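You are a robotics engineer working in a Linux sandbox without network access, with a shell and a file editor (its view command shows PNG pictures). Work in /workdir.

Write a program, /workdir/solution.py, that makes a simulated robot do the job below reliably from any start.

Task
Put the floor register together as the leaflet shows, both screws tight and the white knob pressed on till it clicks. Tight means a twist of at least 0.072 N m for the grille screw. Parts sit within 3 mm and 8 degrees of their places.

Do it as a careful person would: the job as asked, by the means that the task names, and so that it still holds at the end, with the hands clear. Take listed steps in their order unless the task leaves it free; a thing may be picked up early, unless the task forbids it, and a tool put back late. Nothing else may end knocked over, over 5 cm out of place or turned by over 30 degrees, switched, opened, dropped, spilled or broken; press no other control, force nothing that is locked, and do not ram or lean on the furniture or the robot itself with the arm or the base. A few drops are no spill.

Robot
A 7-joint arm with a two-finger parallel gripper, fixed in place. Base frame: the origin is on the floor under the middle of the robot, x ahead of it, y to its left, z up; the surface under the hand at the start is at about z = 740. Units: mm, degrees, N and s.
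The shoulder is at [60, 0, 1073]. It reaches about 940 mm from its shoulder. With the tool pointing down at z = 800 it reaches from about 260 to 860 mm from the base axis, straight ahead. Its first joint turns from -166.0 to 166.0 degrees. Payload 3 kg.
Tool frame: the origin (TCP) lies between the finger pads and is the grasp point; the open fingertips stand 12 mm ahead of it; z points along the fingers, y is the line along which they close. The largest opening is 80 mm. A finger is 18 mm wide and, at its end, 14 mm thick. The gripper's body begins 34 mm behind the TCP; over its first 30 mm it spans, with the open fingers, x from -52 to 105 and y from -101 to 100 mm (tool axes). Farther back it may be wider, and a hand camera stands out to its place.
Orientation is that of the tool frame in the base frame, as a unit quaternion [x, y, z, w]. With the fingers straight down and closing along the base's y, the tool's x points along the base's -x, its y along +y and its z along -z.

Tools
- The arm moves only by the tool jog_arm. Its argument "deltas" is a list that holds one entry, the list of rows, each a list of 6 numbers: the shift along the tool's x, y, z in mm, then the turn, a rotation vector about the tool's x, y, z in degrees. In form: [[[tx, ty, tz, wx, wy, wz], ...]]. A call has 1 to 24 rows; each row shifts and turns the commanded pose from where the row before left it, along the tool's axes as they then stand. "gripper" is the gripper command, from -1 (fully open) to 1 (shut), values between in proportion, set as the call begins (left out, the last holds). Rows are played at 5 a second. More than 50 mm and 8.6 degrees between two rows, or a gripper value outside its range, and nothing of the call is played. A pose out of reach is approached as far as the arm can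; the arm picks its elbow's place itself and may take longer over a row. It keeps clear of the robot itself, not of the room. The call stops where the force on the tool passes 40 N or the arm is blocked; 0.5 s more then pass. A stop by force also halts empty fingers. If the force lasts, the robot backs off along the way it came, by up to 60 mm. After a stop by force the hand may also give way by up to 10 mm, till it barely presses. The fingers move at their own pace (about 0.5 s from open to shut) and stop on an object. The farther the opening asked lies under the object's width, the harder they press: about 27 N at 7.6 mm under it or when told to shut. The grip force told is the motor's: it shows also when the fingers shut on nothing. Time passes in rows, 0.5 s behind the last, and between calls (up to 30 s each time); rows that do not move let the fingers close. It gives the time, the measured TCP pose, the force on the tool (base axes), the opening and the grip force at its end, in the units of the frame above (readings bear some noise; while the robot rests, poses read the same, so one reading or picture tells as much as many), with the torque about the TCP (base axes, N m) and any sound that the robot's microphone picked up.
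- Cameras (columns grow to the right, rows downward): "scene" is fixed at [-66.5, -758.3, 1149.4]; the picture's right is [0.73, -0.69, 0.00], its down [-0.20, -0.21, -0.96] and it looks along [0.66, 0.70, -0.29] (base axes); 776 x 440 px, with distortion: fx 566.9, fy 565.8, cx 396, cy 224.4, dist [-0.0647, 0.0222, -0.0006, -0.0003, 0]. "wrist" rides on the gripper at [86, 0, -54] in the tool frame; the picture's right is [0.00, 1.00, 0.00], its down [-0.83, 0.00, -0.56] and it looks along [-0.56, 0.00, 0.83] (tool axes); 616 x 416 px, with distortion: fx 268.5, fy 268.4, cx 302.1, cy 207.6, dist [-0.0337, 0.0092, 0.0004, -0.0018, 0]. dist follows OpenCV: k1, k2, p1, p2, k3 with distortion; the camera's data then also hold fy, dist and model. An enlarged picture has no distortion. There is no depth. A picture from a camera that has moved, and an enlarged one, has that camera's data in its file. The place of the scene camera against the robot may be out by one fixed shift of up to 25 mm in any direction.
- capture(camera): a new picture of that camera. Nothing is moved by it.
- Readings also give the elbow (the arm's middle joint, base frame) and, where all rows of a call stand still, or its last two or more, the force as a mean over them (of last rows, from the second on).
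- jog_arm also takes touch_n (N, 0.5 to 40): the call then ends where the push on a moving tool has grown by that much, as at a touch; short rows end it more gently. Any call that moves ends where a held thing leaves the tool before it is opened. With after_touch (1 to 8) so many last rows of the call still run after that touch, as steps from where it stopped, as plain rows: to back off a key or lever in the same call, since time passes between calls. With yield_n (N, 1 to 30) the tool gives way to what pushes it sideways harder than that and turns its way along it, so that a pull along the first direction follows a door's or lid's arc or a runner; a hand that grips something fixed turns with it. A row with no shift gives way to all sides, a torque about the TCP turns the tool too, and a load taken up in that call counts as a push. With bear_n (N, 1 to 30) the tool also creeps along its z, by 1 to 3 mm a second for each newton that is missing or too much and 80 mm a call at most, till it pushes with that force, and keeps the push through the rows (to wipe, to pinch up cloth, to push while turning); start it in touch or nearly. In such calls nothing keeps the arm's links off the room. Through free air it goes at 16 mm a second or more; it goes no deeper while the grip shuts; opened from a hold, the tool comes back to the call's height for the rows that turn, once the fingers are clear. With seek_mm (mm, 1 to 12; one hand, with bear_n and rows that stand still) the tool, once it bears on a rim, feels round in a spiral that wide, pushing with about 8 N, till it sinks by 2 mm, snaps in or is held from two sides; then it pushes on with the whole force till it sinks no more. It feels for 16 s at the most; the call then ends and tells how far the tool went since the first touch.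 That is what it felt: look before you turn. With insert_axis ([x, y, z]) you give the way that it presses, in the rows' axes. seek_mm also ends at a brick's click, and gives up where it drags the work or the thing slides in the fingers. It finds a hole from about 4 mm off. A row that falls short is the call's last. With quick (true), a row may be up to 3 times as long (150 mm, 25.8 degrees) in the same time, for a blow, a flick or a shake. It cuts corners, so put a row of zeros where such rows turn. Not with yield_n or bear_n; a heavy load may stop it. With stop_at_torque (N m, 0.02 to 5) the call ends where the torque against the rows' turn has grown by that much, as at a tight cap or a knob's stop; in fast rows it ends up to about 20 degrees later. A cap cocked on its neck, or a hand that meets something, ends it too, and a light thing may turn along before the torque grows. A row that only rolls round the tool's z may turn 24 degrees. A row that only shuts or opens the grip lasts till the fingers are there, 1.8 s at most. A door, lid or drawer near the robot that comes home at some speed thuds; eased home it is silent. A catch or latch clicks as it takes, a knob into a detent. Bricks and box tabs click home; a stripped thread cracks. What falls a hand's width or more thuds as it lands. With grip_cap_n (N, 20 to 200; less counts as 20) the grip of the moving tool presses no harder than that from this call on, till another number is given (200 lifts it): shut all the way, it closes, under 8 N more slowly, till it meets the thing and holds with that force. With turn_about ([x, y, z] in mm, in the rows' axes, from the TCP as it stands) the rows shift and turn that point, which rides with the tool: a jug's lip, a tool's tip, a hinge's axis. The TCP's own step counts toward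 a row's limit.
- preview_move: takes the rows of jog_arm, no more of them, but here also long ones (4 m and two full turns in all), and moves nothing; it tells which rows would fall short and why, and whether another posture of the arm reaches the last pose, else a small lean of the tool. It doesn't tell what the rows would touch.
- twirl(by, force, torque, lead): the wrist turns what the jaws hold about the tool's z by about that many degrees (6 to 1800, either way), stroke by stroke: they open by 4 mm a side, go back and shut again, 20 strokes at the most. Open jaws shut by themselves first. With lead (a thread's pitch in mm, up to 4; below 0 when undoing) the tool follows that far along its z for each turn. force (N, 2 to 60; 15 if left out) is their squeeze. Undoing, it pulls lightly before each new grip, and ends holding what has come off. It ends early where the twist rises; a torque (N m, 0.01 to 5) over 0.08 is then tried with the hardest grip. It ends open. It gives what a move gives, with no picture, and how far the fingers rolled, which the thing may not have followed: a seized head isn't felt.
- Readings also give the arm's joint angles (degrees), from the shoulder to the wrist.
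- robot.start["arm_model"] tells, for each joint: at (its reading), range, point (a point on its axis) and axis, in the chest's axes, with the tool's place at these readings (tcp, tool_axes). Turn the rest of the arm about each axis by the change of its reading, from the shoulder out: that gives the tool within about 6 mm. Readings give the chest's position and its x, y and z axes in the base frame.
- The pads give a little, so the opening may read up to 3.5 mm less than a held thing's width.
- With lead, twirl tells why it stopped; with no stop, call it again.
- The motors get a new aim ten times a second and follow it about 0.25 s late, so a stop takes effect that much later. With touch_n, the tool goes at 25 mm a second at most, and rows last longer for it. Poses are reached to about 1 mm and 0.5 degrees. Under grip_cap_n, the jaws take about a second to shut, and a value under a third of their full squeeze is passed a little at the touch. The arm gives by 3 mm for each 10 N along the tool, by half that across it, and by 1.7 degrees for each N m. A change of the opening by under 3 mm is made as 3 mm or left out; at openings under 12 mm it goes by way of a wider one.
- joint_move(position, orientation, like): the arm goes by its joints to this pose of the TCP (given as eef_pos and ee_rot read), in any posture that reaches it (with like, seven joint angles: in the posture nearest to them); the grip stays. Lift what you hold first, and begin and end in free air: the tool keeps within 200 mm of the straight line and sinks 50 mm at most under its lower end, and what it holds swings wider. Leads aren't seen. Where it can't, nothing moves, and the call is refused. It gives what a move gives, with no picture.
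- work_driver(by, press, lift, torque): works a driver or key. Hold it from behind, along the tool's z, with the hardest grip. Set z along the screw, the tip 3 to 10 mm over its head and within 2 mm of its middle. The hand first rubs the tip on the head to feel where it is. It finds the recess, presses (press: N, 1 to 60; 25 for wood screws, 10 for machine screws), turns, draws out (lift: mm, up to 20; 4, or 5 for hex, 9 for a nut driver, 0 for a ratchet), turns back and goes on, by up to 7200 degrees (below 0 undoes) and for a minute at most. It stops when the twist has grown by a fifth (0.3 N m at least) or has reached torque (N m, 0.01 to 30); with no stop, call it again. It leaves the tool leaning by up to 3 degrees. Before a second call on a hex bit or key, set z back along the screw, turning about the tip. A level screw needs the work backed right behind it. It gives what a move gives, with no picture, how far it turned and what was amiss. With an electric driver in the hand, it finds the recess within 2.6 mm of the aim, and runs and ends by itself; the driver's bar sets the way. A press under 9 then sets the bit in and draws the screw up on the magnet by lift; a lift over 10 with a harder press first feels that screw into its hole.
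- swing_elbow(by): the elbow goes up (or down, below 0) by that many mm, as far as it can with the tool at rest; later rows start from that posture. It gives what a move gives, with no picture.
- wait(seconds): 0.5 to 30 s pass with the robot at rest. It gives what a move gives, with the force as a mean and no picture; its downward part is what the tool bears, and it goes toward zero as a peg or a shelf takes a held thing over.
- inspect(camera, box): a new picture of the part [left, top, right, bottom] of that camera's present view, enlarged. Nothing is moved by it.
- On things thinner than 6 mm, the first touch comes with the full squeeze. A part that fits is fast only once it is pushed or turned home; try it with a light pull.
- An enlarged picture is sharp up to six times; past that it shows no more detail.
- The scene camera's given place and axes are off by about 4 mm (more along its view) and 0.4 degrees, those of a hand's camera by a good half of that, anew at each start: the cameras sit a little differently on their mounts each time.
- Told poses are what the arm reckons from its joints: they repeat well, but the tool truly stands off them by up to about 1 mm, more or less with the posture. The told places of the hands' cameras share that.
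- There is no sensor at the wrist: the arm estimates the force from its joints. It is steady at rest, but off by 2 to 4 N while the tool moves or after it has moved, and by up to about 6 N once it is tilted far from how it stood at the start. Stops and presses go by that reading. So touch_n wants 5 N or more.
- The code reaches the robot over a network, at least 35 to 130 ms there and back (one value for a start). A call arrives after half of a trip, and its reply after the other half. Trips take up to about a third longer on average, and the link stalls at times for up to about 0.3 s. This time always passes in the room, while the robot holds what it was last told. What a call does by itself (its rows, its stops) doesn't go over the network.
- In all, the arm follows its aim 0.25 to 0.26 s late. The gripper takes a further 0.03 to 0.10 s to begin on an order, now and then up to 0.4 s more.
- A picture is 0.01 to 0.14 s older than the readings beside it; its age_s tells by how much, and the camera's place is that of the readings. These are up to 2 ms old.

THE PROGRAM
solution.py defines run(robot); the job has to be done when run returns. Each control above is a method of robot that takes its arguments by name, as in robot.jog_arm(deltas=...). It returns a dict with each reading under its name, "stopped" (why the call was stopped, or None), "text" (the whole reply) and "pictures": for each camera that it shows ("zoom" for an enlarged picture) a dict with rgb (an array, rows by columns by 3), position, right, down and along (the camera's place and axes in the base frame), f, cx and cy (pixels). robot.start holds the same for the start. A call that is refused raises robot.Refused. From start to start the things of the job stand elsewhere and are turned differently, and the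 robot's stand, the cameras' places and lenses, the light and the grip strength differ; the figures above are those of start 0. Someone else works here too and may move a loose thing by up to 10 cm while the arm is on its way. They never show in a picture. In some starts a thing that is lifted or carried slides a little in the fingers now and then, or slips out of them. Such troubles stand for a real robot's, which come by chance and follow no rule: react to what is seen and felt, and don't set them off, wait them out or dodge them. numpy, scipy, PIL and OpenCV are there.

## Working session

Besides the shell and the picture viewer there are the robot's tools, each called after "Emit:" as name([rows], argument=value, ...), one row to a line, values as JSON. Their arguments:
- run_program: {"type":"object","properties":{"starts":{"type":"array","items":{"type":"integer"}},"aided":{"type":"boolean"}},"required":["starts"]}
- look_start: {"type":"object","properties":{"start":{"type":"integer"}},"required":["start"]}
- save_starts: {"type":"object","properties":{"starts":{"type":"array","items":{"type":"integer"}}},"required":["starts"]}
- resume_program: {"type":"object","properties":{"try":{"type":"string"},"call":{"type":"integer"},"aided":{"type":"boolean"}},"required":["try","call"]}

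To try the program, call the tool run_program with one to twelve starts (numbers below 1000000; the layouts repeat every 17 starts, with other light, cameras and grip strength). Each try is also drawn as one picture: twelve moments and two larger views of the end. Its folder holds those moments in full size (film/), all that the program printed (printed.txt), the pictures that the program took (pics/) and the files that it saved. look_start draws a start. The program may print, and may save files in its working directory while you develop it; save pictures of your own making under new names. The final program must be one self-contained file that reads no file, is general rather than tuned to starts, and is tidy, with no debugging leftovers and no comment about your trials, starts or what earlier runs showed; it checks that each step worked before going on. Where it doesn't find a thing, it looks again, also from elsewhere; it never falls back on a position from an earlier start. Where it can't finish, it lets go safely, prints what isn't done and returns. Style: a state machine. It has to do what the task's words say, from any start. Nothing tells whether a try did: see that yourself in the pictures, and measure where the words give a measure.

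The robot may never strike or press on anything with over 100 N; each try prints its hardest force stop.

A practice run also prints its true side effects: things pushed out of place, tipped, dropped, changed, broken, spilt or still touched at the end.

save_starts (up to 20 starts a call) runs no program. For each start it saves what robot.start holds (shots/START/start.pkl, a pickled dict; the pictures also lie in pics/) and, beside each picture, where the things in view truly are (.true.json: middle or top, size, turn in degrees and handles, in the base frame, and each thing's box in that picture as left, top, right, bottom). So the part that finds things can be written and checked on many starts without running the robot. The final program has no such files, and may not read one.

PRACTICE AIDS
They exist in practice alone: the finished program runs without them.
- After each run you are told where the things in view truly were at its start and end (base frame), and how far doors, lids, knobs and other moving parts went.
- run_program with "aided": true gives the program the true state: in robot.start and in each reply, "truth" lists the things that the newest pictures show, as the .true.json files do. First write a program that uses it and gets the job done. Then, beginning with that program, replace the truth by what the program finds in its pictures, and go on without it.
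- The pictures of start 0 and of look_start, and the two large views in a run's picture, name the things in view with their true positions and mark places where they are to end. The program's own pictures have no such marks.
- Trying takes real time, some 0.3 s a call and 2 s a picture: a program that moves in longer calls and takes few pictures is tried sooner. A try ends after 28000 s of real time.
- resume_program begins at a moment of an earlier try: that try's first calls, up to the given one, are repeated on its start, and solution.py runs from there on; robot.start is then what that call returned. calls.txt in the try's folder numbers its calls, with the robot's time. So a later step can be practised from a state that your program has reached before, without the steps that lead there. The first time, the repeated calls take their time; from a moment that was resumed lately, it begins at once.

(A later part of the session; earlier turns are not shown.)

```bash
cd /workdir && cat dev/p5_steps.py dev/p6_screws.py dev/p9_run.py
```

```text
# ---------------------------------------------------------------- the job

SLOTS = [-126.0 + 42 * k for k in range(7)]
HOLES = [-163.0, 163.0]
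LEDGE, BAR_LEVEL, GRILLE_LEVEL, PLATE = 12.0, 19.0, 50.0, 61.0


class Job(Hands):
    """A state machine: each step does one thing, checks it and names the next step."""

    def __init__(self, robot):
        super().__init__(robot)
        self.frame = None
        self.empty_slots = list(SLOTS)
        self.empty_holes = list(HOLES)
        self.loose_holes = []
        self.grille = None
        self.done = set()
        self.chance = np.random.default_rng(0)

    def wanted(self):
        counts = {"grille": 1, "tie bar": 1, "driver": 1, "louver": len(self.empty_slots),
                  "knob": 1, "block": 1}
        return {kind: 0 if kind in self.done else count for kind, count in counts.items()}

    def in_frame(self, x, z):
        return nudged(self.frame, [x, 0, z, 0, 0, 0])

    # -- the frame

    def find_frame(self):
        arm, camera = self.arm, self.camera
        arm.go(raised(arm.aim, max(0, 400 - arm.height)), gripper=-1.0)
        for azimuth in (0, 40, -40, 80, -80):
            area = flat_pose(*(turn_z(azimuth) @ [500, 0, 0])[:2], azimuth)
            arm.go(camera.vantage(area[:3, 3], 560, azimuth, 85))
            picture = camera.take()
            plan = Plan([picture], raised(area, 50), (380, 600), 3)
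            for pose, _ in plan.search(FRAME_WALLS, range(0, 180, 3), 14, 80, 3, 0.2):
                fit = fit_shape(FRAME, [picture], pose, FLAT, 12, slack=2)
                if fit.score > 0.7 and self.measure_frame(fit.pose, picture):
                    return self.look_round
        raise Trouble("the frame is not in sight")

    def measure_frame(self, pose, overview):
        arm, camera = self.arm, self.camera
        if pose[:2, 1] @ pose[:2, 3] < 0:
            pose = nudged(pose, [0, 0, 0, 0, 0, 180])
        wood = overview.project(apply(pose, skin(box(450, (-250, 100), 0), 15)))
        camera.tint = [float(np.median(sample(hue, wood[overview.shows(wood)])))
                       for hue in overview.hues()]
        above = camera.vantage(apply(pose, [0, 0, RIM_HEIGHT]), 300, yaw_of(pose) + 90, 88)
        for x, y in ((0, 0), (-380, -150), (380, -150), (-300, -250), (300, -250)):
            if not self.calibrated:
                arm.go(shifted(above, pose[:3, :3] @ [x, y, 0]))
                self.calibrated = camera.calibrate()
        arm.go(above)
        picture = self.close_up(FRAME, pose, 12)
        fit = fit_shape(FRAME, [picture], pose, FLAT, 8, slack=0.8)
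        if fit.score < 0.65:
            return False
        self.bench = Bench(fit.pose)
        self.frame = max((fit.pose, nudged(fit.pose, [0, 0, 0, 0, 0, 180])),
                         key=lambda frame: self.post_glint(picture, frame))
        self.bench.add("frame", self.frame)
        return True

    @staticmethod
    def post_glint(picture, frame):
        """How bright the posts' tops are, were the frame to face this way."""
        tops = [[x - 17 + side + across, y, 27.5] for x in SLOTS for side in (-6.8, 6.8)
                for y in (-48.5, 48.5) for across in (-0.7, 0, 0.7)]
        return -sample(picture.tone("dark"), picture.project(apply(frame, tops))).mean()

    def look_round(self):
        self.survey()
        if any(len(self.bench.all(kind)) < count for kind, count in self.wanted().items()
               if kind != "block"):
            self.survey(again=True)
        for bar in self.bench.all("tie bar"):
            self.bench.add("stand", raised(bar.pose, TABLE - bar.place[2]))
        return self.fit_louver

    # -- louvers

    def plan_louver(self, louver):
        """(cost, grasp, slot): a grip across the fork that also reaches an empty slot."""
        offers = []
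        for side, tilt in itertools.product((0, 180), (0, -10, 8)):
            seated = make_pose([0, 0, 18], hand_down(side, tilt))
            strain, slot = min((self.arm.strain(self.in_frame(x, LEDGE) @ seated), x)
                               for x in self.empty_slots)
            for height, roll in ((18, 0), (23, 0), (23, 4), (23, -4), (23, 9), (23, -9)):
                hold = make_pose([0, 0, height], hand_down(side, tilt, roll))
                cost = abs(tilt) / 4 + abs(roll) / 2 + (height - 18) / 2 + 6 * strain ** 2
                if strain < 1.15:
                    offers.append((cost, louver.pose @ hold, 32, slot))
        return self.cheapest(offers, [louver])

    def fit_louver(self):
        if not self.empty_slots:
            return self.fit_bar
        plans = [(self.plan_louver(louver), louver) for louver in self.need("louver")]
        plans = [(plan, louver) for plan, louver in plans if plan]
        if not plans:
            self.bench.forget(*self.bench.all("louver"))
            raise Trouble("no louver can be gripped")
        (_, grasp, _, slot), louver = max(plans, key=lambda pair: self.arm.strain(
            self.in_frame(0, LEDGE) @ inverse(pair[1].pose) @ pair[0][1]) - 0.02 * pair[0][0])
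        hold = inverse(louver.pose) @ grasp
        self.travel(raised(grasp, 65), width=32)
        self.refit(louver, LOUVER, [self.close_up(LOUVER, louver.pose, 12)])
        self.take_hold(louver, louver.pose @ hold, (9, 14))
        self.centre_hold()
        self.arm.rise(25)
        self.seat_louver(slot)
        self.empty_slots.remove(slot)
        return self.fit_louver

    def refit_frame(self, picture, hiders):
        """The frame as this posture of the arm sees it; only its sides are seen well."""
        fit = fit_shape(FRAME, [picture], self.frame, (0, 2, 2, 0.0, 0.3, 0.2), 3, hiders, 0.6)
        return nudged(self.frame, offset(self.frame, fit.pose) * [0, 1, 0, 0, 0, 1] * (fit.score > 0.5))

    def seat_louver(self, slot):
        arm = self.arm
        self.travel(self.hand_for(self.in_frame(slot, RIM_HEIGHT + 25)))
        for _ in range(4):
            arm.go(self.hand_for(self.in_frame(slot, RIM_HEIGHT + 7)), step=10)
            picture = self.camera.take(apply(self.in_frame(slot, RIM_HEIGHT), box(40, 66, (0, 15))))
            self.check_hold(LOUVER, picture, (3, 0.5, 3, 0.3, 10, 0.5))
            frame = self.refit_frame(picture, LOUVER.placed(arm.pose @ self.held.pose))
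            seat = nudged(frame, [slot, 0, LEDGE, 0, 0, 0])
            arm.settle(self.hand_for(raised(seat, RIM_HEIGHT - LEDGE + 3)), (1.5, 0.4, 1.5))
            if not arm.feel(-(RIM_HEIGHT - LEDGE - 3) * UP, 10, step=3):
                arm.feel(-9 * UP)
            if (arm.pose @ self.held.pose)[2, 3] < seat[2, 3] + 1.8:
                break
        else:
            raise Trouble("the louver does not go down into its notches")
        self.let_go(26, 60)
        fit = fit_shape(LOUVER, [self.close_up(LOUVER, seat, 10)], seat, (4, 1, 0, 0, 0, 4), 5)
        miss = offset(seat, fit.pose)
        if fit.score < 0.35 or abs(miss[0]) > 3.5 or abs(miss[5]) > 3:
            raise Trouble("the louver does not lie in its notches")

    # -- tie bar

    def fit_bar(self):
        arm, bench = self.arm, self.bench
        bar = self.need("tie bar")[0]
        facing = heading(bar.place)
        side = facing + wrap(yaw_of(bar.pose) + 90 - facing, 180)
        pictures = [self.view(apply(bar.pose, BAR.middle), 250, side, 55, span=160)]
        self.refit(bar, BAR, pictures, (8, 8, 0, 0, 0, 8))
        offers = []
        for end in (0, 180):
            for tilt in (0, -10):
                hold = make_pose([0, 0, 37], hand_down(end, tilt))
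                strain = min(arm.strain(self.bar_seat(way) @ hold) for way in (0, 180))
                offers.append((abs(tilt) / 4 + 6 * strain ** 2, bar.pose @ hold, 26, hold))
        plan = self.cheapest(offers, [bar])
        if plan is None:
            raise Trouble("the tie bar cannot be gripped")
        _, grasp, _, hold = plan
        self.travel(raised(grasp, 60), width=26)
        pictures.append(self.camera.take(apply(bar.pose, box(100, 25, (0, 54)))))
        self.refit(bar, BAR, pictures, (3, 3, 1.5, 3, 0.5, 2), 4)
        bench.forget(*bench.all("stand"))
        bench.add("stand", raised(bar.pose, TABLE - bar.place[2]))
        self.take_hold(bar, bar.pose @ hold, (1.5, 6))
        self.centre_hold()
        arm.rise(25, step=4)
        self.seat_bar(min((0, 180), key=lambda way: arm.strain(self.hand_for(self.bar_seat(way)))))
        self.done.add("tie bar")
        return self.clear_screws

    def bar_seat(self, way, frame=None):
        return nudged(self.frame if frame is None else frame, [0, 0, BAR_LEVEL, 0, 0, way])

    def seat_bar(self, way):
        arm = self.arm
        self.travel(self.hand_for(raised(self.bar_seat(way), 60)))
        for along in (0, 1.5, -1.5, 3, -3):
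            arm.go(self.hand_for(raised(self.bar_seat(way), 22)), step=8)
            picture = self.camera.take()
            self.check_hold(BAR, picture, (0, 0.5, 0, 0.3, 0, 1))
            frame = self.refit_frame(picture, [])
            seat = nudged(self.bar_seat(way, frame), [along, 0, 0, 0, 0, 0])
            arm.settle(self.hand_for(raised(seat, 17)), (0.6, 0.5, 1.5))
            arm.feel(-20 * UP, 10)
            if (arm.pose @ self.held.pose)[2, 3] < seat[2, 3] + 1.8:
                break
        else:
            raise Trouble("the tie bar does not go down onto the pins")
        self.let_go(24, 60)
        picture = self.view(apply(seat, BAR.middle), 230, yaw_of(self.bench.pose) + 90, 72, span=160)
        fit = fit_shape(BAR, [picture], seat, (4, 0.5, 4, 0, 2, 0), 5)
        miss = offset(seat, fit.pose)
        if fit.score < 0.4 or abs(miss[0]) > 3 or abs(miss[2]) > 2.5 or abs(miss[4]) > 1:
            raise Trouble("the tie bar does not sit on the pins")
        self.bench.add("tie bar", fit.pose)

    # -- loose screws

    def locate_screw(self, place):
        """Looks at a brass speck from two sides; gives its pose if it is a screw."""
        pictures, rays = [], []
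        for side, elevation in ((-35, 82), (45, 55)):
            picture = self.view(place, 165, heading(place) + side, elevation, span=34, width=40)
            pixel = picture.speck("brass", place, 25, (40, 260))
            if pixel is None:
                return None
            pictures.append(picture)
            rays.append((picture.eye, picture.ray(pixel)))
            place = picture.on_level(pixel, place[2])
        middle = meeting(rays, place)
        for picture, (eye, ray) in zip(pictures, rays):
            picture.pose = shifted(picture.pose, middle - eye - ((middle - eye) @ ray) * ray)
        guesses = [nudged(make_pose(middle, turn_z(yaw) @ turn([0, pitch, 0])), [-6.5, 0, 0, 0, 0, 0])
                   for pitch in range(-81, 90, 18) for yaw in range(0, 360, 15)]
        guesses.sort(key=lambda pose: -sum(
            sample(p.tone("brass"), p.project(apply(pose, SCREW.corners * 0.9))).mean() for p in pictures))
        best = best_fit(fit_shape(SCREW, pictures, guess, (3, 3, 3, 0, 25, 25), 3, slack=0.5)
                        for guess in guesses[:4])
        return best.pose if best.score > 0.5 else None

    def find_screws(self, count):
        bench = self.bench
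        for again in (False, True):
            for x, y in self.lookouts(again) if len(bench.all("screw")) < count else ():
                tiles = [self.snap(bench.at(x, y + along), 230) for along in (-140, 70)]
                hiders = [solid for thing in bench.things for solid in thing.solids(3)[:2]
                          if thing.kind in ("frame", "leaflet", "driver", "louver", "screw", "head")]
                plan = Plan(tiles, nudged(bench.pose, [x, -20, 6, 0, 0, 0]), (215, 250), 1, hiders)
                for pose, _ in plan.search(SCREW, range(0, 360, 30), 5, (25, 25), 3, 0.3):
                    screw = self.locate_screw(apply(pose, [6.5, 0, 6]))
                    if screw is not None and all(
                            thing.distance(screw[None, :3, 3]) > 2 for thing in bench.all("screw")):
                        bench.add("screw", screw)
                    if len(bench.all("screw")) >= count:
                        return

    def screw_grip(self, point, yaw, tilt, aside):
        """The hand with its fingertips down on the surface under the point, beside it."""
        rot = hand_down(yaw, tilt)
        hand = make_pose(point - rot @ [aside, 0, 8.5], rot)
        return raised(hand, self.bench.level_under(point) - apply(hand, fingertips(0)[0])[:, 2].min())

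    def pinch(self, screw, grip, widths):
        """From above the grip: down till the fingertips touch, and shut."""
        arm = self.arm
        arm.go(raised(grip, arm.aim[2, 3] - grip[2, 3]), step=15)
        touched = arm.feel((grip[2, 3] + 14 - arm.aim[2, 3]) * UP, 10, step=5)
        if not touched:
            arm.settle(raised(grip, 14), (0.6, 0.6, 0.8), 3)
            arm.feel(-16.5 * UP, 6)
        if arm.pose[2, 3] > grip[2, 3] + 2.5:
            arm.rise(40)
            self.bench.forget(screw)
            raise Trouble("something is in the way of the screw")
        self.shut_on(screw, widths)

    def shift_screw(self, screw):
        """Picks a screw up as it allows, and lays it where it can be taken for its hole."""
        arm, axis = self.arm, screw.pose[:3, 0]
        offers = []
        for yaw in heading(axis) + np.arange(0, 360, 15):
            for tilt, aside in ((0, 0), (0, 4.5), (0, -4.5), (15, 4.5), (-15, -4.5), (-30, -4.5)):
                along = abs(hand_down(yaw)[:, 1] @ axis)
                cost = abs(tilt) / 10 + abs(aside) / 3 + self.chance.uniform(0, 1.5)
                if along < 0.3:
                    offers.append((cost + 8 * along, self.screw_grip(screw.place, yaw, tilt, aside), 18))
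                elif along > 0.95:
                    offers.append((cost + 3, self.screw_grip(screw.place + 8 * axis, yaw, tilt, aside), 29))
        plan = self.cheapest(offers, [screw], 0.5, spare=6)
        if plan is None:
            self.bench.forget(screw)
            raise Trouble("a screw lies where the fingers cannot reach it")
        _, grip, width = plan
        self.travel(raised(grip, 45), width)
        self.pinch(screw, grip, (4, 21.5))
        if arm.width < 12:
            self.centre_hold()
        arm.rise(20, step=5)
        self.put_down(self.screw_bed()).pose[2, 3] = TABLE + 4.2

    def screw_bed(self):
        """A pose for the held screw, lying free on the table with room for the leaning hand."""
        hold, offers = self.held.pose, []
        tilt = min((0, -20, 15, -40), key=lambda t: abs((hand_down(0, t) @ hold[:3, 0])[2] + 0.15) + abs(t) / 150)
        points = np.r_[apply(hold, SCREW.corners), fingertips(0)[0]]
        for x in range(-440, 441, 55):
            for y in range(-200, 101, 50):
                spot = self.bench.at(x, y, 4.2)
                if min(thing.distance(spot[None]) for thing in self.bench.things) > 50:
                    for yaw in heading(spot) + np.arange(-90, 181, 45):
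                        rot = hand_down(yaw, tilt)
                        hand = make_pose(spot - rot @ hold[:3, 3], rot)
                        hand = raised(hand, TABLE - apply(hand, points)[:, 2].min())
                        cost = np.linalg.norm(spot - self.arm.pose[:3, 3]) / 60 + 6 * self.arm.strain(hand)
                        offers.append((cost, self.leaning_grip(hand @ hold, -42), 18, hand @ hold))
        plan = self.cheapest(offers, least_room=10, spare=12)
        if plan is None:
            raise Trouble("no free place for the screw")
        return plan[3]

    def leaning_grip(self, screw_pose, tilt):
        """A grip on a lying screw's head that lets its shank stand out beyond the fingertips."""
        return self.screw_grip(screw_pose[:3, 3], yaw_of(screw_pose) + 180, tilt, -5.5)

    def clear_screws(self):
        """Takes off the grille any screw that would ride on it."""
        self.find_screws(len(self.empty_holes))
        for screw in self.bench.all("screw"):
            on_grille = any(grille.distance(screw.place[None]) < 12 for grille in self.need("grille"))
            if on_grille and screw.place[2] > TABLE + 9:
                self.shift_screw(screw)
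                return self.clear_screws
        return self.fit_grille

    # -- grille

    def fit_grille(self):
        arm, bench = self.arm, self.bench
        grille = self.need("grille")[0]
        side = heading(grille.place) + wrap(yaw_of(grille.pose) + 90 - heading(grille.place), 180)
        picture = self.view(apply(grille.pose, GRILLE.middle), 260, side, 85, span=195, width=60)
        self.refit(grille, GRILLE, [picture])
        offers = []
        for end in (0, 180):
            for roll in (0, 3, -3, 6, -6, 9, -9, 13, -13):
                hold = make_pose([0, 0, 16], hand_down(end, 0, roll))
                strain = min(arm.strain(self.grille_seat(way) @ hold) for way in (0, 180))
                offers.append((abs(roll) / 2 + 6 * strain ** 2, grille.pose @ hold, 34, hold))
        plan = self.cheapest(offers, [grille])
        if plan is None:
            raise Trouble("the grille cannot be gripped")
        _, grasp, width, hold = plan
        self.travel(raised(grasp, 60), width)
        self.refit(grille, GRILLE, [picture, self.camera.take()], (3, 3, 0, 0, 0, 2), 5, 0.4)
        self.take_hold(grille, grille.pose @ hold, (18, 25))
        self.centre_hold()
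        arm.rise(30, step=3)
        self.seat_grille(min((0, 180), key=lambda way: arm.strain(self.hand_for(self.grille_seat(way)))))
        self.done.add("grille")
        return self.fit_screw

    def grille_seat(self, way):
        return nudged(self.frame, [0, 0, GRILLE_LEVEL, 0, 0, way])

    def seat_grille(self, way):
        arm, seat = self.arm, self.grille_seat(way)
        self.travel(self.hand_for(raised(seat, 45)))
        for x, y in ((0, 0), (0, 1), (0, -1), (1.5, 0), (-1.5, 0)):
            arm.go(self.hand_for(raised(seat, 28)), step=8)
            self.check_hold(GRILLE, self.camera.take(), (3, 0.7, 3, 4, 4, 1), 8, 0.4)
            arm.settle(self.hand_for(nudged(seat, [x, y, 10, 0, 0, 0])), (0.6, 0.5, 1.5))
            arm.feel(-14 * UP, 10)
            if (arm.pose @ self.held.pose)[2, 3] < seat[2, 3] + 1.8:
                break
        else:
            raise Trouble("the grille does not go down into the frame")
        self.let_go(34, 60)
        picture = self.view(self.in_frame(0, PLATE)[:3, 3], 300, yaw_of(self.bench.pose) + 90, 88, 195, 60)
        fit = fit_shape(GRILLE, [picture], seat, (3, 3, 0, 0, 0, 2), 5, slack=0.7)
        if fit.score < 0.4 or np.abs(offset(seat, fit.pose)).max() > 2.5:
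            raise Trouble("the grille does not sit on the frame")
        self.grille = nudged(fit.pose, [0, 0, 0, 0, 0, way])
        self.bench.add("grille", self.grille)

    # -- screws into their holes

    def hole(self, x, height=0.0):
        return apply(self.grille, [x, 0, PLATE - GRILLE_LEVEL + height])

    def fit_screw(self):
        if not self.empty_holes:
            return self.tighten_screws
        arm, bench = self.arm, self.bench
        self.find_screws(1)
        if not bench.all("screw"):
            raise Trouble("no screw in sight")
        screw = bench.all("screw")[0]
        bench.forget(screw)
        pose = self.locate_screw(apply(screw.pose, [6.5, 0, 0]))
        if pose is None:
            raise Trouble("the screw is not where it was")
        screw = bench.add("screw", pose)
        plan = None
        if pose[2, 3] < TABLE + 8 and abs(pose[2, 0] + 0.15) < 0.25:
            screw.pose = nudged(flat_pose(*pose[:2, 3], yaw_of(pose)), SCREW_LIE)
            plan = self.cheapest([(0.3 * (42 + tilt), self.leaning_grip(screw.pose, tilt), 18, tilt)
                                  for tilt in (-42, -36)], [screw], 3, spare=6)
        if plan is None or arm.strain(plan[1]) > 0.85:
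            self.shift_screw(screw)
            return self.fit_screw
        _, grip, width, tilt = plan
        self.travel(raised(grip, 35), width=26)
        self.refit(screw, SCREW, [self.snap(screw.place, 26)], (4, 4, 0, 0, 0, 10), 4, 0.45)
        screw.pose = nudged(flat_pose(*screw.place[:2], yaw_of(screw.pose)), SCREW_LIE)
        arm.grip(width)
        self.pinch(screw, self.leaning_grip(screw.pose, tilt), (6, 10))
        self.centre_hold()
        arm.rise(20, step=5)
        x = min(self.empty_holes, key=lambda x: np.linalg.norm(self.hole(x) - arm.pose[:3, 3]))
        self.drop_screw_in(x)
        self.empty_holes.remove(x)
        self.loose_holes.append(x)
        bench.add("head", make_pose(self.hole(x)))
        return self.run_in_screw

    def screw_hand(self, tip, face):
        """The hand that holds the screw upright with its tip at that point."""
        hold = self.held.pose
        rot = hand_down(face, 40)
        rot = turn_onto(rot @ hold[:3, 0], -UP) @ rot
        return make_pose(tip - rot @ apply(hold, [18, 0, 0]), rot)

    def drop_screw_in(self, x):
        arm = self.arm
        plan = self.cheapest([(0, self.screw_hand(self.hole(x, -7), face), 18, face)
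                              for face in yaw_of(self.grille) + np.arange(0, 360, 15)], spare=12)
        if plan is None:
            raise Trouble("no room for the hand at the hole")
        face = plan[3]
        self.travel(self.screw_hand(self.hole(x, 20), face))
        for miss in ((0, 0), (2, 0), (-2, 0), (0, 2), (0, -2), (4, 0), (-4, 0)):
            aim = turn_z(face) @ [*miss, 0]
            arm.go(self.screw_hand(self.hole(x, 8) + aim, face), step=6)
            picture = self.snap(apply(arm.pose @ self.held.pose, [10, 0, 0]), 26)
            self.check_hold(SCREW, picture, (2, 0.5, 1, 0, 6, 3), 4, 0.4)
            arm.settle(self.screw_hand(self.hole(x, 3) + aim, face), (0.6, 0.5, 0.6))
            arm.feel(-10 * UP, 6, step=1)
            if apply(arm.pose @ self.held.pose, [18, 0, 0])[2] < self.hole(x, -3.5)[2]:
                break
        else:
            raise Trouble("the screw does not go into its hole")
        self.let_go(18, 40)

    def head_height(self, x):
        """How high the top of the screw's head stands over the plate; None if there is none."""
        picture = self.view(self.hole(x, 6), 130, None, 45, span=22, width=30)
        guess = make_pose(self.hole(x, 4.5), turn([0, 90, 0]))
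        fit = fit_shape(HEAD, [picture], guess, (6, 0.7, 0.7, 0, 0, 0), 6)
        return fit.pose[2, 3] + 2 - self.hole(x)[2] if fit.score > 0.5 else None

    def run_in_screw(self):
        arm, x = self.arm, self.loose_holes[-1]
        print("height", self.head_height(x))
        hand = make_pose(self.hole(x, TIP_REACH), hand_down(heading(self.hole(x)) + 45))
        self.travel(raised(hand, 30), width=17)
        arm.settle(raised(hand, 13), (0.5, 0.5, 1))
        arm.feel(-15 * UP, 6)
        arm.rise(1)
        for by in (1800, 720):
            arm.do("twirl", by=by, force=15)
        arm.rise(30)
        print("height", self.head_height(x))
        return self.fit_screw

    def tighten_screws(self):
        return None

    # -- the state machine

    def recover(self):
        """Frees the hand after a setback: a thing that it still holds goes back."""
        arm = self.arm
        arm.rest()
        arm.aim = arm.pose
        if self.held and not self.widths[0] < arm.width < self.widths[1]:
            self.held = None
        arm.rise(30, step=6)
        if self.held:
            self.put_down(self.home)

    def work(self, step):
        setbacks = 0
        while step:
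            try:
                step = step()
            except Trouble as trouble:
                print(f"{step.__name__}: {trouble}")
                setbacks += 1
                if setbacks > 3:
                    return
                self.recover()


def run(robot):
    job = Job(robot)
    job.work(job.find_frame)
```

```bash
cd /workdir && cat dev/debug.py dev/build.py dev/t.py dev/fits.py dev/lg.sh dev/ed.py
```

```text
# ======== dev only
import pickle, base64, time, sys, traceback
np.set_printoptions(precision=2, suppress=True, linewidth=200)
DBG = dict(n=0, calls=0, t=0, truth={}, pics=0)
class Spy:
    def __init__(s, r): s.r = r; s.start = r.start; s.Refused = r.Refused
    def __getattr__(s, name):
        f = getattr(s.r, name)
        def call(**kw):
            r = f(**kw); DBG['calls'] += 1; DBG['t'] = r.get('time_s', DBG['t'])
            if name in ('capture', 'inspect'): DBG['pics'] += 1
            if r.get('truth'): DBG['truth'] = r['truth']
            if r.get('stopped') or r.get('heard') or name in ('twirl', 'work_driver'):
                log('   ', name, {k: v for k, v in kw.items() if k != 'deltas'}, '->', r.get('stopped'), r.get('heard') or '', np.array(r['eef_pos']), 'F', np.array(r['ft_force']), 'w', r['grip_width'], r['text'].split('\n')[0][:200] if name != 'jog_arm' else '')
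            return r
        return call
LOG = open('log.txt', 'w')
def log(*a):
    print(f"[{DBG['calls']} {DBG['t']:.0f}s]", *a, file=LOG, flush=True)
_print = print
def print(*a, **k):
    if 'file' in k: return _print(*a, **k)
    _print(*a); log('PRINT', *a)
_fit = fit_shape
PENDING = {}
def report_fit(who, f, shape, pictures, guess, hiders):
    name = next((k for k, v in globals().items() if v is shape), '?')
    DBG['n'] += 1
    log(f"  fit#{DBG['n']} {name} {who} d", offset(guess, f.pose), f'score {f.score:.2f} n {f.count} at', f.pose[:3, 3], f'{yaw_of(f.pose):.1f}')
    if who not in ('find', 'find_leaflet', '<listcomp>'):
        ims = []
        for p in pictures:
            im = np.clip(np.exp(p.logs) - 6, 0, 255); im = (255 * (im / 255) ** 0.7).astype(np.uint8)[:, :, ::-1].copy()
            for tone, pts, px, n in shape.outline(p, f.pose, list(hiders)):
                for q in px: im[int(round(q[1])), int(round(q[0]))] = (0, 255, 0)
            ims.append(cv2.resize(im[::-1, ::-1], (616, 416)) if abs(im.shape[0] - 416) > 3 else np.pad(im[::-1, ::-1], ((0, 4), (0, 4), (0, 0)))[:416, :616])
        cv2.imwrite(f"fit{DBG['n']:03d}_{name}.jpg", np.hstack(ims), [1, 92])
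def fit_shape(shape, pictures, guess, spread, reach, hiders=(), slack=0.4):
    f = _fit(shape, pictures, guess, spread, reach, hiders, slack); who = sys._getframe(1).f_code.co_name
    if who in QUIET: PENDING[id(f)] = (f, shape, pictures, guess, hiders)
    else: report_fit(who, f, shape, pictures, guess, hiders)
    return f
_best = best_fit
def best_fit(fits):
    fits = list(fits); f = _best(fits)
    if id(f) in PENDING: report_fit(sys._getframe(1).f_code.co_name + str([round(g.score, 2) for g in fits[:6]]), *PENDING[id(f)])
    PENDING.clear(); return f
QUIET = ('<genexpr>',)
_settle = Arm.settle
def settle(s, goal, *a, **k):
    c = DBG['calls']; _settle(s, goal, *a, **k); log('   settle', DBG['calls'] - c, 'miss', offset(s.pose, goal), 'aim', offset(s.pose, s.aim)[:3], 'j', np.array(s.reply['joint angles']).round())
Arm.settle = settle
_feel = Arm.feel
def feel(s, shift, *a, **k):
    r = _feel(s, shift, *a, **k); log('   feel', np.array(shift), r, 'h', round(s.height, 2), 'aim', offset(s.pose, s.aim)[:3], 'F', s.reply['ft_force']); return r
Arm.feel = feel
_grip = Arm.grip
def grip(s, w):
    r = _grip(s, w); log('   grip', w, '->', r, s.reply['finger_force']); return r
Arm.grip = grip
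_check = Hands.check_hold
def check_hold(s, *a, **k):
    _check(s, *a, **k); log('   held', s.held.kind, s.held.pose[:3, 3], 'x', s.held.pose[:3, 0] * 57.3, 'y', s.held.pose[:3, 1] * 57.3)
Hands.check_hold = check_hold
_loc = Job.locate_screw
def locate_screw(s, place):
    r = _loc(s, place); log('   locate', apply(inverse(s.bench.pose), place), '->', None if r is None else (apply(inverse(s.bench.pose), r[:3, 3]), r[:3, 0])); return r
Job.locate_screw = locate_screw
_survey = Hands.survey
def survey(s, again=False):
    _survey(s, again); log('SURVEY', again, [(t.kind, *apply(inverse(s.bench.pose), t.place)[:2].round().astype(int).tolist(), round(wrap(yaw_of(t.pose) - yaw_of(s.bench.pose)))) for t in s.bench.things[2:]])
Hands.survey = survey
def snapshot(job, name):
    cam = {k: v for k, v in vars(job.camera).items() if k not in ('robot', 'arm')}
    cam['shot'] = {k: (v if k != 'rgb' else v.shape) for k, v in cam['shot'].items()}
    st = {k: v for k, v in vars(job).items() if k not in ('robot', 'arm', 'camera', 'bench', 'held')}
    bench = job.bench and (job.bench.pose, [(t.kind, t.pose) for t in job.bench.things])
    held = job.held and (job.held.kind, job.held.pose)
    pickle.dump(dict(step=name, cam=cam, st=st, bench=bench, held=held, aim=job.arm.aim, shoulder=job.arm.shoulder, calls=DBG['calls']), open(f"state{DBG['calls']}.pkl", 'wb'))
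def wrap_step(name):
    f = getattr(Job, name)
    def step(job):
        log('STEP', name); DBG['step'] = name; snapshot(job, name)
        try: return f(job)
        except Trouble as e: log('TROUBLE', name, e); raise
    step.__name__ = name; setattr(Job, name, step)
for _n in STEP_NAMES:
    if hasattr(Job, _n): wrap_step(_n)
_run = run
def restore(robot, S):
    job = Job.__new__(Job); job.robot = robot
    job.arm = Arm.__new__(Arm); job.arm.robot = robot; job.arm.take(robot.start); job.arm.aim = S['aim']; job.arm.shoulder = S['shoulder']
    job.camera = Camera.__new__(Camera); vars(job.camera).update(S['cam'], robot=robot, arm=job.arm); job.camera.shot['rgb'] = np.zeros(job.camera.shot['rgb'], np.uint8)
    vars(job).update(FRESH); vars(job).update(S['st'])
    job.bench = Bench(S['bench'][0]); job.bench.things = [Thing(*t) for t in S['bench'][1]]; job.held = S['held'] and Thing(*S['held'])
    DBG['calls'] = S['calls']
    return job
def run(robot):
    robot = Spy(robot); t0 = time.time()
    try:
        if RESUME:
            S = pickle.loads(base64.b64decode(RESUME)); job = restore(robot, S)
            if 'experiment' in globals(): experiment(job)
            else: job.work(getattr(job, S['step']))
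        else: _run(robot)
    except Exception:
        log(traceback.format_exc()); _print(traceback.format_exc()[-900:])
    _print(f"calls {DBG['calls']} pics {DBG['pics']} sim {DBG['t']:.0f}s real {time.time() - t0:.0f}s cpu {time.process_time():.0f}s")
_take = Camera.take
TAKES = []
def take(s, *a, **k):
    p = _take(s, *a, **k)
    TAKES.append(dict(call=DBG['calls'], pose=p.pose, tint=p.tint, hiders=p.hiders, hand=s.arm.pose, width=s.arm.width, mount=s.mount, who=sys._getframe(1).f_code.co_name, step=DBG.get('step')))
    pickle.dump(TAKES, open('takes.pkl', 'wb')); return p
Camera.take = take
"""build.py final | dev [statefile [experiment.py]]"""
import glob,sys,base64
src=''.join(open(f).read() for f in sorted(glob.glob('/workdir/dev/p[0-9]_*.py')))
if sys.argv[1]=='dev':
    res=base64.b64encode(open(sys.argv[2],'rb').read()).decode() if len(sys.argv)>2 else ''
    src+='\nSTEP_NAMES="find_frame look_round fit_louver fit_bar clear_screws fit_grille fit_screw run_in_screw tighten_screws fit_knob finish".split()\nRESUME=%r\nFRESH={}\n'%res+open('/workdir/dev/debug.py').read()
    if len(sys.argv)>3: src+='\n'+open(sys.argv[3]).read()
open('/workdir/solution.py','w').write(src); compile(src,'s','exec'); print(len(src.split('\n')),'lines')
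"""offline harness"""
import pickle,glob,json,os,sys,time
import numpy as np
np.set_printoptions(precision=2,suppress=True,linewidth=170)
open('/workdir/tmp/all.py','w').write(''.join(open(_f).read() for _f in sorted(glob.glob('/workdir/dev/p[0-9]_*.py')))); exec(compile(open('/workdir/tmp/all.py').read(),'/workdir/tmp/all.py','exec'))
def told_cam(c): return make_pose(c['position'],Rotation.from_matrix(np.stack([c['right'],c['down'],c['along']],1)).as_matrix())
def data(s):
    d=pickle.load(open(f'/workdir/runs/019_start{s}/data.pkl','rb'))
    for l in d['log']:
        l['shot']=dict(l['cam'],rgb=cv2.imdecode(l['jpg'],1)); l['hand']=make_pose(l['eef'],Rotation.from_quat(l['rot']).as_matrix())
    return d
def loadshot(f):
    c=json.load(open(f.replace('.png','.json'))); c['rgb']=cv2.imread(f)[:,:,::-1].copy(); return c
def draw(pic,rgb,shape,pose,im=None,col=(0,255,0),sc=1,hiders=()):
    if im is None: im=cv2.resize(rgb[:,:,::-1],None,fx=sc,fy=sc,interpolation=cv2.INTER_CUBIC)
    for tone,pts,px,n in shape.outline(pic,pose,list(hiders)):
        for p in (px+.5)*sc-.5: im[int(round(p[1])),int(round(p[0]))]=col
    return im
def sheet(ims,cols,f='/workdir/tmp/a.png',sc=1,flip=True):
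    h=max(i.shape[0] for i in ims);w=max(i.shape[1] for i in ims)
    M=np.zeros(((len(ims)+cols-1)//cols*h,cols*w,3),np.uint8)
    for k,i in enumerate(ims): M[k//cols*h:k//cols*h+i.shape[0],k%cols*w:k%cols*w+i.shape[1]]=i[::-1,::-1] if flip else i
    cv2.imwrite(f,M if sc==1 else cv2.resize(M,None,fx=sc,fy=sc,interpolation=cv2.INTER_AREA))
def fp(p): return np.r_[p[:3,3],yaw_of(p)]
def calibrate(shot,mount,width):
    tips=Shape(*[('dark',apply(inverse(mount),t)) for t in fingertips(width)],sharp=lambda p:(lambda q:(abs(q[:,1])<width/2+8)&(q[:,2]>-6))(apply(mount,p)))
    p=Picture(shot,np.eye(4)); f=fit_shape(tips,[p],np.eye(4),(3,3,4,0,0,.3),3,slack=.25)
    return mount@inverse(f.pose),f,p,tips
def prep(s):
    d=data(s); L=d['log']; M0=inverse(L[0]['hand'])@told_cam(L[0]['cam'])
    l=[l for l in L if l['tag']=='tile'][0]; M,f,_,_=calibrate(l['shot'],M0,l['width'])
    F=[t for t in d['truth'] if t['name']=='register frame'][0]; F0=flat_pose(*F['centre'][:2],F['yaw'])
    for l in L: l['pic']=Picture(l['shot'],l['hand']@M,hiders=[apply(l['hand'],c) for c in finger_solids(l['width'])])
    p=L[1]['pic']; g=apply(F0,np.stack(np.meshgrid(np.arange(-450,450,10.),np.arange(-250,100,10.),[0]),-1).reshape(-1,3)); px=p.project(g); px=px[p.shows(px)]
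    tint=[float(np.median(sample(h,px))) for h in p.hues()]
    for l in L: l['pic'].tint=tint
    d['F']=F0; d['M']=M; d['tag']=lambda t:[l for l in L if l['tag']==t]; d['T']=lambda n:[t for t in d['truth'] if t['name']==n]
    return d
NOM=make_pose([86,0,-54],np.array([[0,1,0],[-.8273,0,-.5618],[-.5618,0,.8273]]).T)
def state(f):
    S=pickle.load(open(f,'rb')); job=Job.__new__(Job); vars(job).update(S['st'])
    job.bench=Bench(S['bench'][0]); job.bench.things=[Thing(*t) for t in S['bench'][1]]; job.held=S['held'] and Thing(*S['held'])
    job.arm=Arm.__new__(Arm); job.arm.aim=job.arm.pose=S['aim']; job.arm.shoulder=S['shoulder']; job.arm.width=30
    job.camera=Camera.__new__(Camera); vars(job.camera).update(S['cam']); return job
def pic(job,f,w):
    c=loadshot(f); hand=told_cam(c)@inverse(NOM); return Picture(c,hand@job.camera.mount,job.camera.tint,[apply(hand,q) for q in finger_solids(w)])
def show(job): print([(t.kind,*apply(inverse(job.bench.pose),t.place)[:2].round().astype(int).tolist(),round(wrap(yaw_of(t.pose)-yaw_of(job.bench.pose)))) for t in job.bench.things[2:]])
_fit=fit_shape
def verbose():
    global fit_shape
    def fit_shape(shape,pictures,guess,*a,**k):
        f=_fit(shape,pictures,guess,*a,**k); print('  fit',next((k for k,v in globals().items() if v is shape),'?'),offset(guess,f.pose),round(f.score,2),f.count,fp(f.pose)); return f
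def takes(run):
    run=glob.glob(f'/workdir/runs/{run:03d}_*')[0] if isinstance(run,int) else run
    T=pickle.load(open(run+'/takes.pkl','rb')); out=[]
    files=[f for f in sorted(glob.glob(run+'/pics/*.png'),key=lambda f:int(os.path.basename(f).split('_')[0])) if 'scene' not in f and not os.path.basename(f).startswith('000')]
    for t,f in zip(T,files[-len(T):]):
        c=loadshot(f); p=Picture(c,t['pose'],t['tint'],t['hiders']); p.rgb=c['rgb']; p.file=f
        for k in ('call','hand','width','mount','who','step'): setattr(p,k,t[k])
        out.append(p)
    return out
def truth(start):
    seen={}
    for f in glob.glob(f'/workdir/shots/{start%17}/pics/*.true.json'):
        j=json.load(open(f)); j=j if isinstance(j,list) else j.get('things',j)
        for t in j: seen[(t['name'],tuple(np.round(t.get('centre',t.get('top')))))]=t
    return list(seen.values())
def tone_im(p,name): return np.dstack([np.clip(p.tone(name)*160+60,0,255).astype(np.uint8)]*3)
def measure(make,x0,cases,spread=FLAT,reach=3,rounds=4,slack=.4,prior=2.0,hiders=()):
    """cases: (pictures, pose). Alternates pose fits and a joint linear step on the dimensions."""
    x=np.array(x0,float); poses=[c[1] for c in cases]; free=np.flatnonzero(spread); n=len(x)
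    for r in range(rounds):
        shape=make(*x); H=np.eye(n)/prior**2; g=(np.array(x0)-x)/prior**2; scores=[]
        for i,(pics,_) in enumerate(cases):
            f=_fit(shape,pics,poses[i],spread,reach,hiders,slack); poses[i]=pose=f.pose; scores.append(round(f.score,2)); J=[];R=[];W=[]
            for p in pics:
                sc=p.pixels_per_mm(apply(pose,shape.middle)); placed=shape.placed(pose)
                idx=[k for k,(t,_) in enumerate(shape.solids) if t]
                for tone,pts,px,nm in shape.outline(p,pose,list(hiders)):
                    k=min(idx,key=lambda k:np.abs(depth_in(p.hull(placed[k])[0],p.flatten(apply(pose,pts)))).mean())
                    gaps,falls=find_edges(p.tone(tone),px,nm,max(2,1.5*sc),1.5); fl=p.flatten(apply(pose,pts)); d0=depth_in(p.hull(placed[k])[0],fl)
                    cols=[(depth_in(p.hull(make(*(x+.05*np.eye(n)[j])).placed(pose)[k])[0],fl)-d0)*p.focal[0]/.05/sc for j in range(n)]
                    cols+=[((p.project(apply(nudged(pose,.01*np.eye(6)[j]),pts))-px)*nm).sum(1)*100/sc for j in free]
                    J.append(np.stack(cols,1)); R.append(gaps/sc); W.append(np.clip(falls/.3-.2,0,1)/(1+(gaps/sc/.8)**2)**2)
            J,R,W=map(np.concatenate,(J,R,W)); A=(J.T*W)@J; b=J.T@(W*R); D=np.linalg.inv(A[n:,n:]+np.diag(np.array(spread,float)[free]**-2))
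            H+=A[:n,:n]-A[:n,n:]@D@A[n:,:n]; g+=b[:n]-A[:n,n:]@D@b[n:]
        x+=np.linalg.solve(H,g); print(r,x,scores)
    return x,poses
import cv2,numpy as np,glob,sys
ims=[]
for n in sys.argv[2:]:
    im=cv2.imread(glob.glob(f'/workdir/runs/{sys.argv[1]}*/fit{int(n):03d}*')[0]); ims.append(cv2.resize(im,None,fx=1.5,fy=1.5,interpolation=cv2.INTER_CUBIC)); cv2.putText(ims[-1],n,(5,20),0,.7,(255,0,255),2)
h=max(i.shape[0] for i in ims);w=max(i.shape[1] for i in ims); cols=2 if w<1000 else 1
M=np.zeros(((len(ims)+cols-1)//cols*h,cols*w,3),np.uint8)
for k,i in enumerate(ims): M[k//cols*h:k//cols*h+i.shape[0],k%cols*w:k%cols*w+i.shape[1]]=i
cv2.imwrite('/workdir/tmp/a.png',M)
#!/bin/bash
# lg.sh run [pattern]
d=$(ls -d /workdir/runs/$(printf %03d $1)_* | head -1)
grep -v "find d\|find_leaflet d" $d/log.txt | cut -c1-${W:-200} | sed 's/  */ /g; s/\[ /[/g' | grep "${2:-.}"
import glob
def rep(old,new,count=1):
    hits=[f for f in sorted(glob.glob('/workdir/dev/p[0-9]_*.py'))+['/workdir/dev/debug.py'] if old in open(f).read()]
    assert len(hits)==1,(len(hits),old[:80])
    s=open(hits[0]).read(); assert count==0 or s.count(old)==count,(s.count(old),old[:80])
    open(hits[0],'w').write(s.replace(old,new))
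def between(start,end,new):
    hits=[f for f in sorted(glob.glob('/workdir/dev/p[0-9]_*.py')) if start in open(f).read()]
    assert len(hits)==1,(len(hits),start)
    s=open(hits[0]).read(); i=s.index(start); j=s.index(end,i+1) if end else len(s)
    open(hits[0],'w').write(s[:i]+new+s[j:])
```

```bash
cd /workdir && python3 dev/fits.py 025 11; ls runs/025_start1 | head -50; tail -20 runs/025_start1/calls.txt | cut -c1-200
```

```text
calls.txt
film
film.png
fit001_LOUVER.jpg
fit002_LOUVER.jpg
fit003_FRAME.jpg
fit004_LOUVER.jpg
fit005_FRAME.jpg
fit006_LOUVER.jpg
fit007_BAR.jpg
fit008_BAR.jpg
fit009_BAR.jpg
fit010_FRAME.jpg
fit011_BAR.jpg
log.txt
pics
printed.txt
solution.py
state188.pkl
state218.pkl
state246.pkl
state272.pkl
state298.pkl
takes.pkl
302 469.1 s wait
303 469.1 s capture
304 472.5 s jog_arm
305 473.5 s wait
306 473.6 s capture
307 476.6 s jog_arm
308 477.7 s wait
309 477.7 s capture
310 480.3 s jog_arm
311 481.4 s wait
312 481.4 s capture
313 485.0 s jog_arm
314 486.0 s wait
315 486.1 s capture
316 489.2 s jog_arm
317 490.3 s wait
318 490.3 s capture
319 492.7 s jog_arm
320 493.8 s wait
321 493.8 s capture
```

View /workdir/start0/pics/000_scene.png

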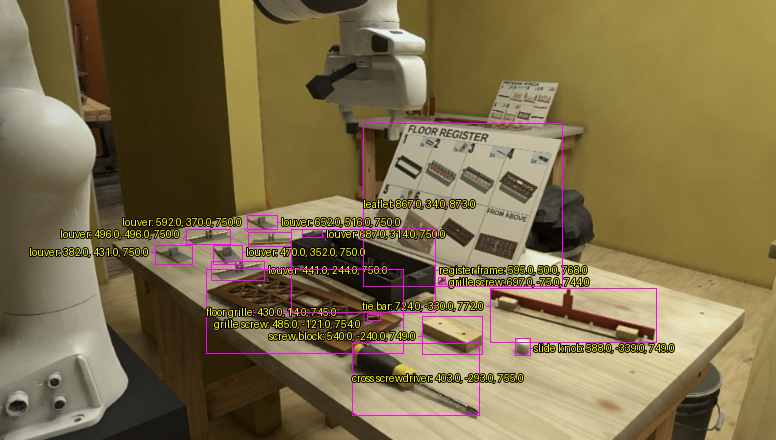

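View /workdir/tmp/a.png

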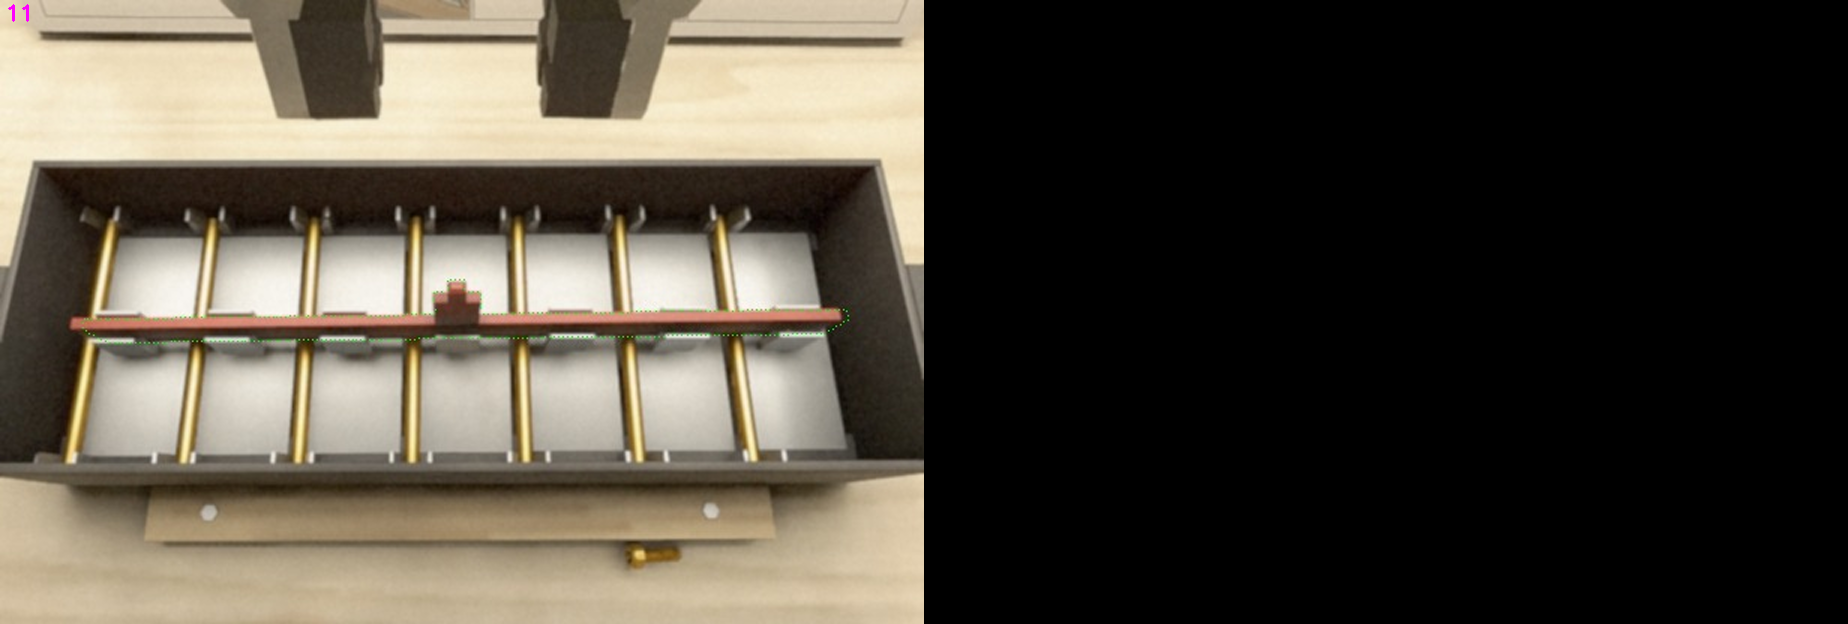

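```bash
cd /workdir && dev/lg.sh 25 | sed -n 20,60p; sed -n 1,3p runs/025_start1/calls.txt; grep -n "^21[5-9] \|^24[3-8] " runs/025_start1/calls.txt
```

```text
[218 336s] STEP fit_louver
[218 336s] STEP fit_bar
[221 341s] fit#7 BAR refit d [1.65 -0.55 0. 0. 0. -0.1 ] score 0.73 n 378 at [565.17 -328.13 745. ] 88.8
[224 346s] fit#8 BAR refit d [0.05 -0.29 -0.15 -0.68 -0.04 0.03] score 0.78 n 655 at [565.47 -328.08 744.85] 88.9
[226 350s] feel [-0. -0. -57.15] False h 44.5 aim [0.38 -0.84 -0.34] F [-0.8, -0.6, 1.8]
[228 353s] settle 2 miss [0.1 0.07 -0.05 -0.05 0.21 -0.16] aim [0.58 -0.87 0.01] j [-39. 36. 5. 115. -5. 29. -118.]
[229 354s] grip 0 -> 4.0 30.6
[234 364s] fit#9 BAR check_hold[0.76, 0.61, 0.58, 0.67] d [0. -0.23 0. 0.03 0. -0.38] score 0.76 n 157 at [544.14 51.36 781.06] 89.7
[234 364s] held tie bar [-0.57 -0.23 36.94] x [-57.3 -0.38 -0.27] y [-0.38 57.3 -0.03]
[234 364s] fit#10 FRAME refit_frame d [0. 0.62 -0.4 0. -0.23 0.06] score 1.00 n 125 at [544.98 51.13 739.6 ] -90.0
[237 368s] settle 3 miss [0.27 -0.34 -0.14 -0.3 -0.05 0.22] aim [0.12 -1.22 -0.22] j [-12. 20. 16. 139. -15. 22. -74.]
[238 371s] feel [-0. -0. -20.] False h 55.9 aim [0.39 -0.22 2.87] F [-2.6, -1.8, 6.5]
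[239 374s] grip 24 -> 24.1 0.0
[244 382s] fit#11 BAR seat_bar d [-0.58 -0.03 -1.18 0. 1.75 -0. ] score 0.42 n 358 at [545.01 50.55 757.82] 90.0
[244 382s] TROUBLE fit_bar the tie bar does not sit on the pins
[244 382s] PRINT fit_bar: the tie bar does not sit on the pins
[246 385s] STEP fit_bar
[255 400s] SURVEY False [('grille', -22, -190, 2), ('driver', 264, -223, 6), ('knob', 338, 178, 0), ('block', 291, -54, 0), ('stand', 379, 21, 179), ('leaflet', 6, 156, -1)]
[270 420s] SURVEY True [('grille', -22, -190, 2), ('driver', 264, -223, 6), ('knob', 338, 178, 0), ('block', 291, -54, 0), ('stand', 379, 21, 179), ('leaflet', 6, 155, -1)]
[270 420s] TROUBLE fit_bar no tie bar in sight
[270 420s] PRINT fit_bar: no tie bar in sight
[272 424s] STEP fit_bar
[281 437s] SURVEY False [('grille', -22, -190, 2), ('driver', 264, -223, 6), ('knob', 338, 178, 0), ('block', 291, -54, 0), ('stand', 379, 21, 179), ('leaflet', 6, 156, -1)]
[296 457s] SURVEY True [('grille', -22, -190, 2), ('driver', 264, -223, 6), ('knob', 338, 178, 0), ('block', 291, -54, 0), ('stand', 379, 21, 179), ('leaflet', 6, 155, -1)]
[296 457s] TROUBLE fit_bar no tie bar in sight
[296 457s] PRINT fit_bar: no tie bar in sight
[298 461s] STEP fit_bar
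[307 474s] SURVEY False [('grille', -22, -190, 2), ('driver', 264, -223, 6), ('knob', 338, 178, 0), ('block', 291, -54, 0), ('stand', 379, 21, 179), ('leaflet', 6, 156, -1)]
[322 494s] SURVEY True [('grille', -22, -190, 2), ('driver', 264, -223, 6), ('knob', 338, 178, 0), ('block', 291, -54, 0), ('stand', 379, 21, 179), ('leaflet', 6, 156, -1)]
[322 494s] TROUBLE fit_bar no tie bar in sight
[322 494s] PRINT fit_bar: no tie bar in sight
1 1.4 s jog_arm
2 3.7 s jog_arm
3 4.8 s wait
215:215 335.3 s jog_arm
216:216 336.3 s wait
217:217 336.4 s inspect
218:218 340.2 s jog_arm
219:219 341.2 s wait
243:243 382.2 s inspect
244:244 383.3 s wait
245:245 385.3 s jog_arm
246:246 387.6 s jog_arm
247:247 388.7 s wait
248:248 388.8 s capture
```

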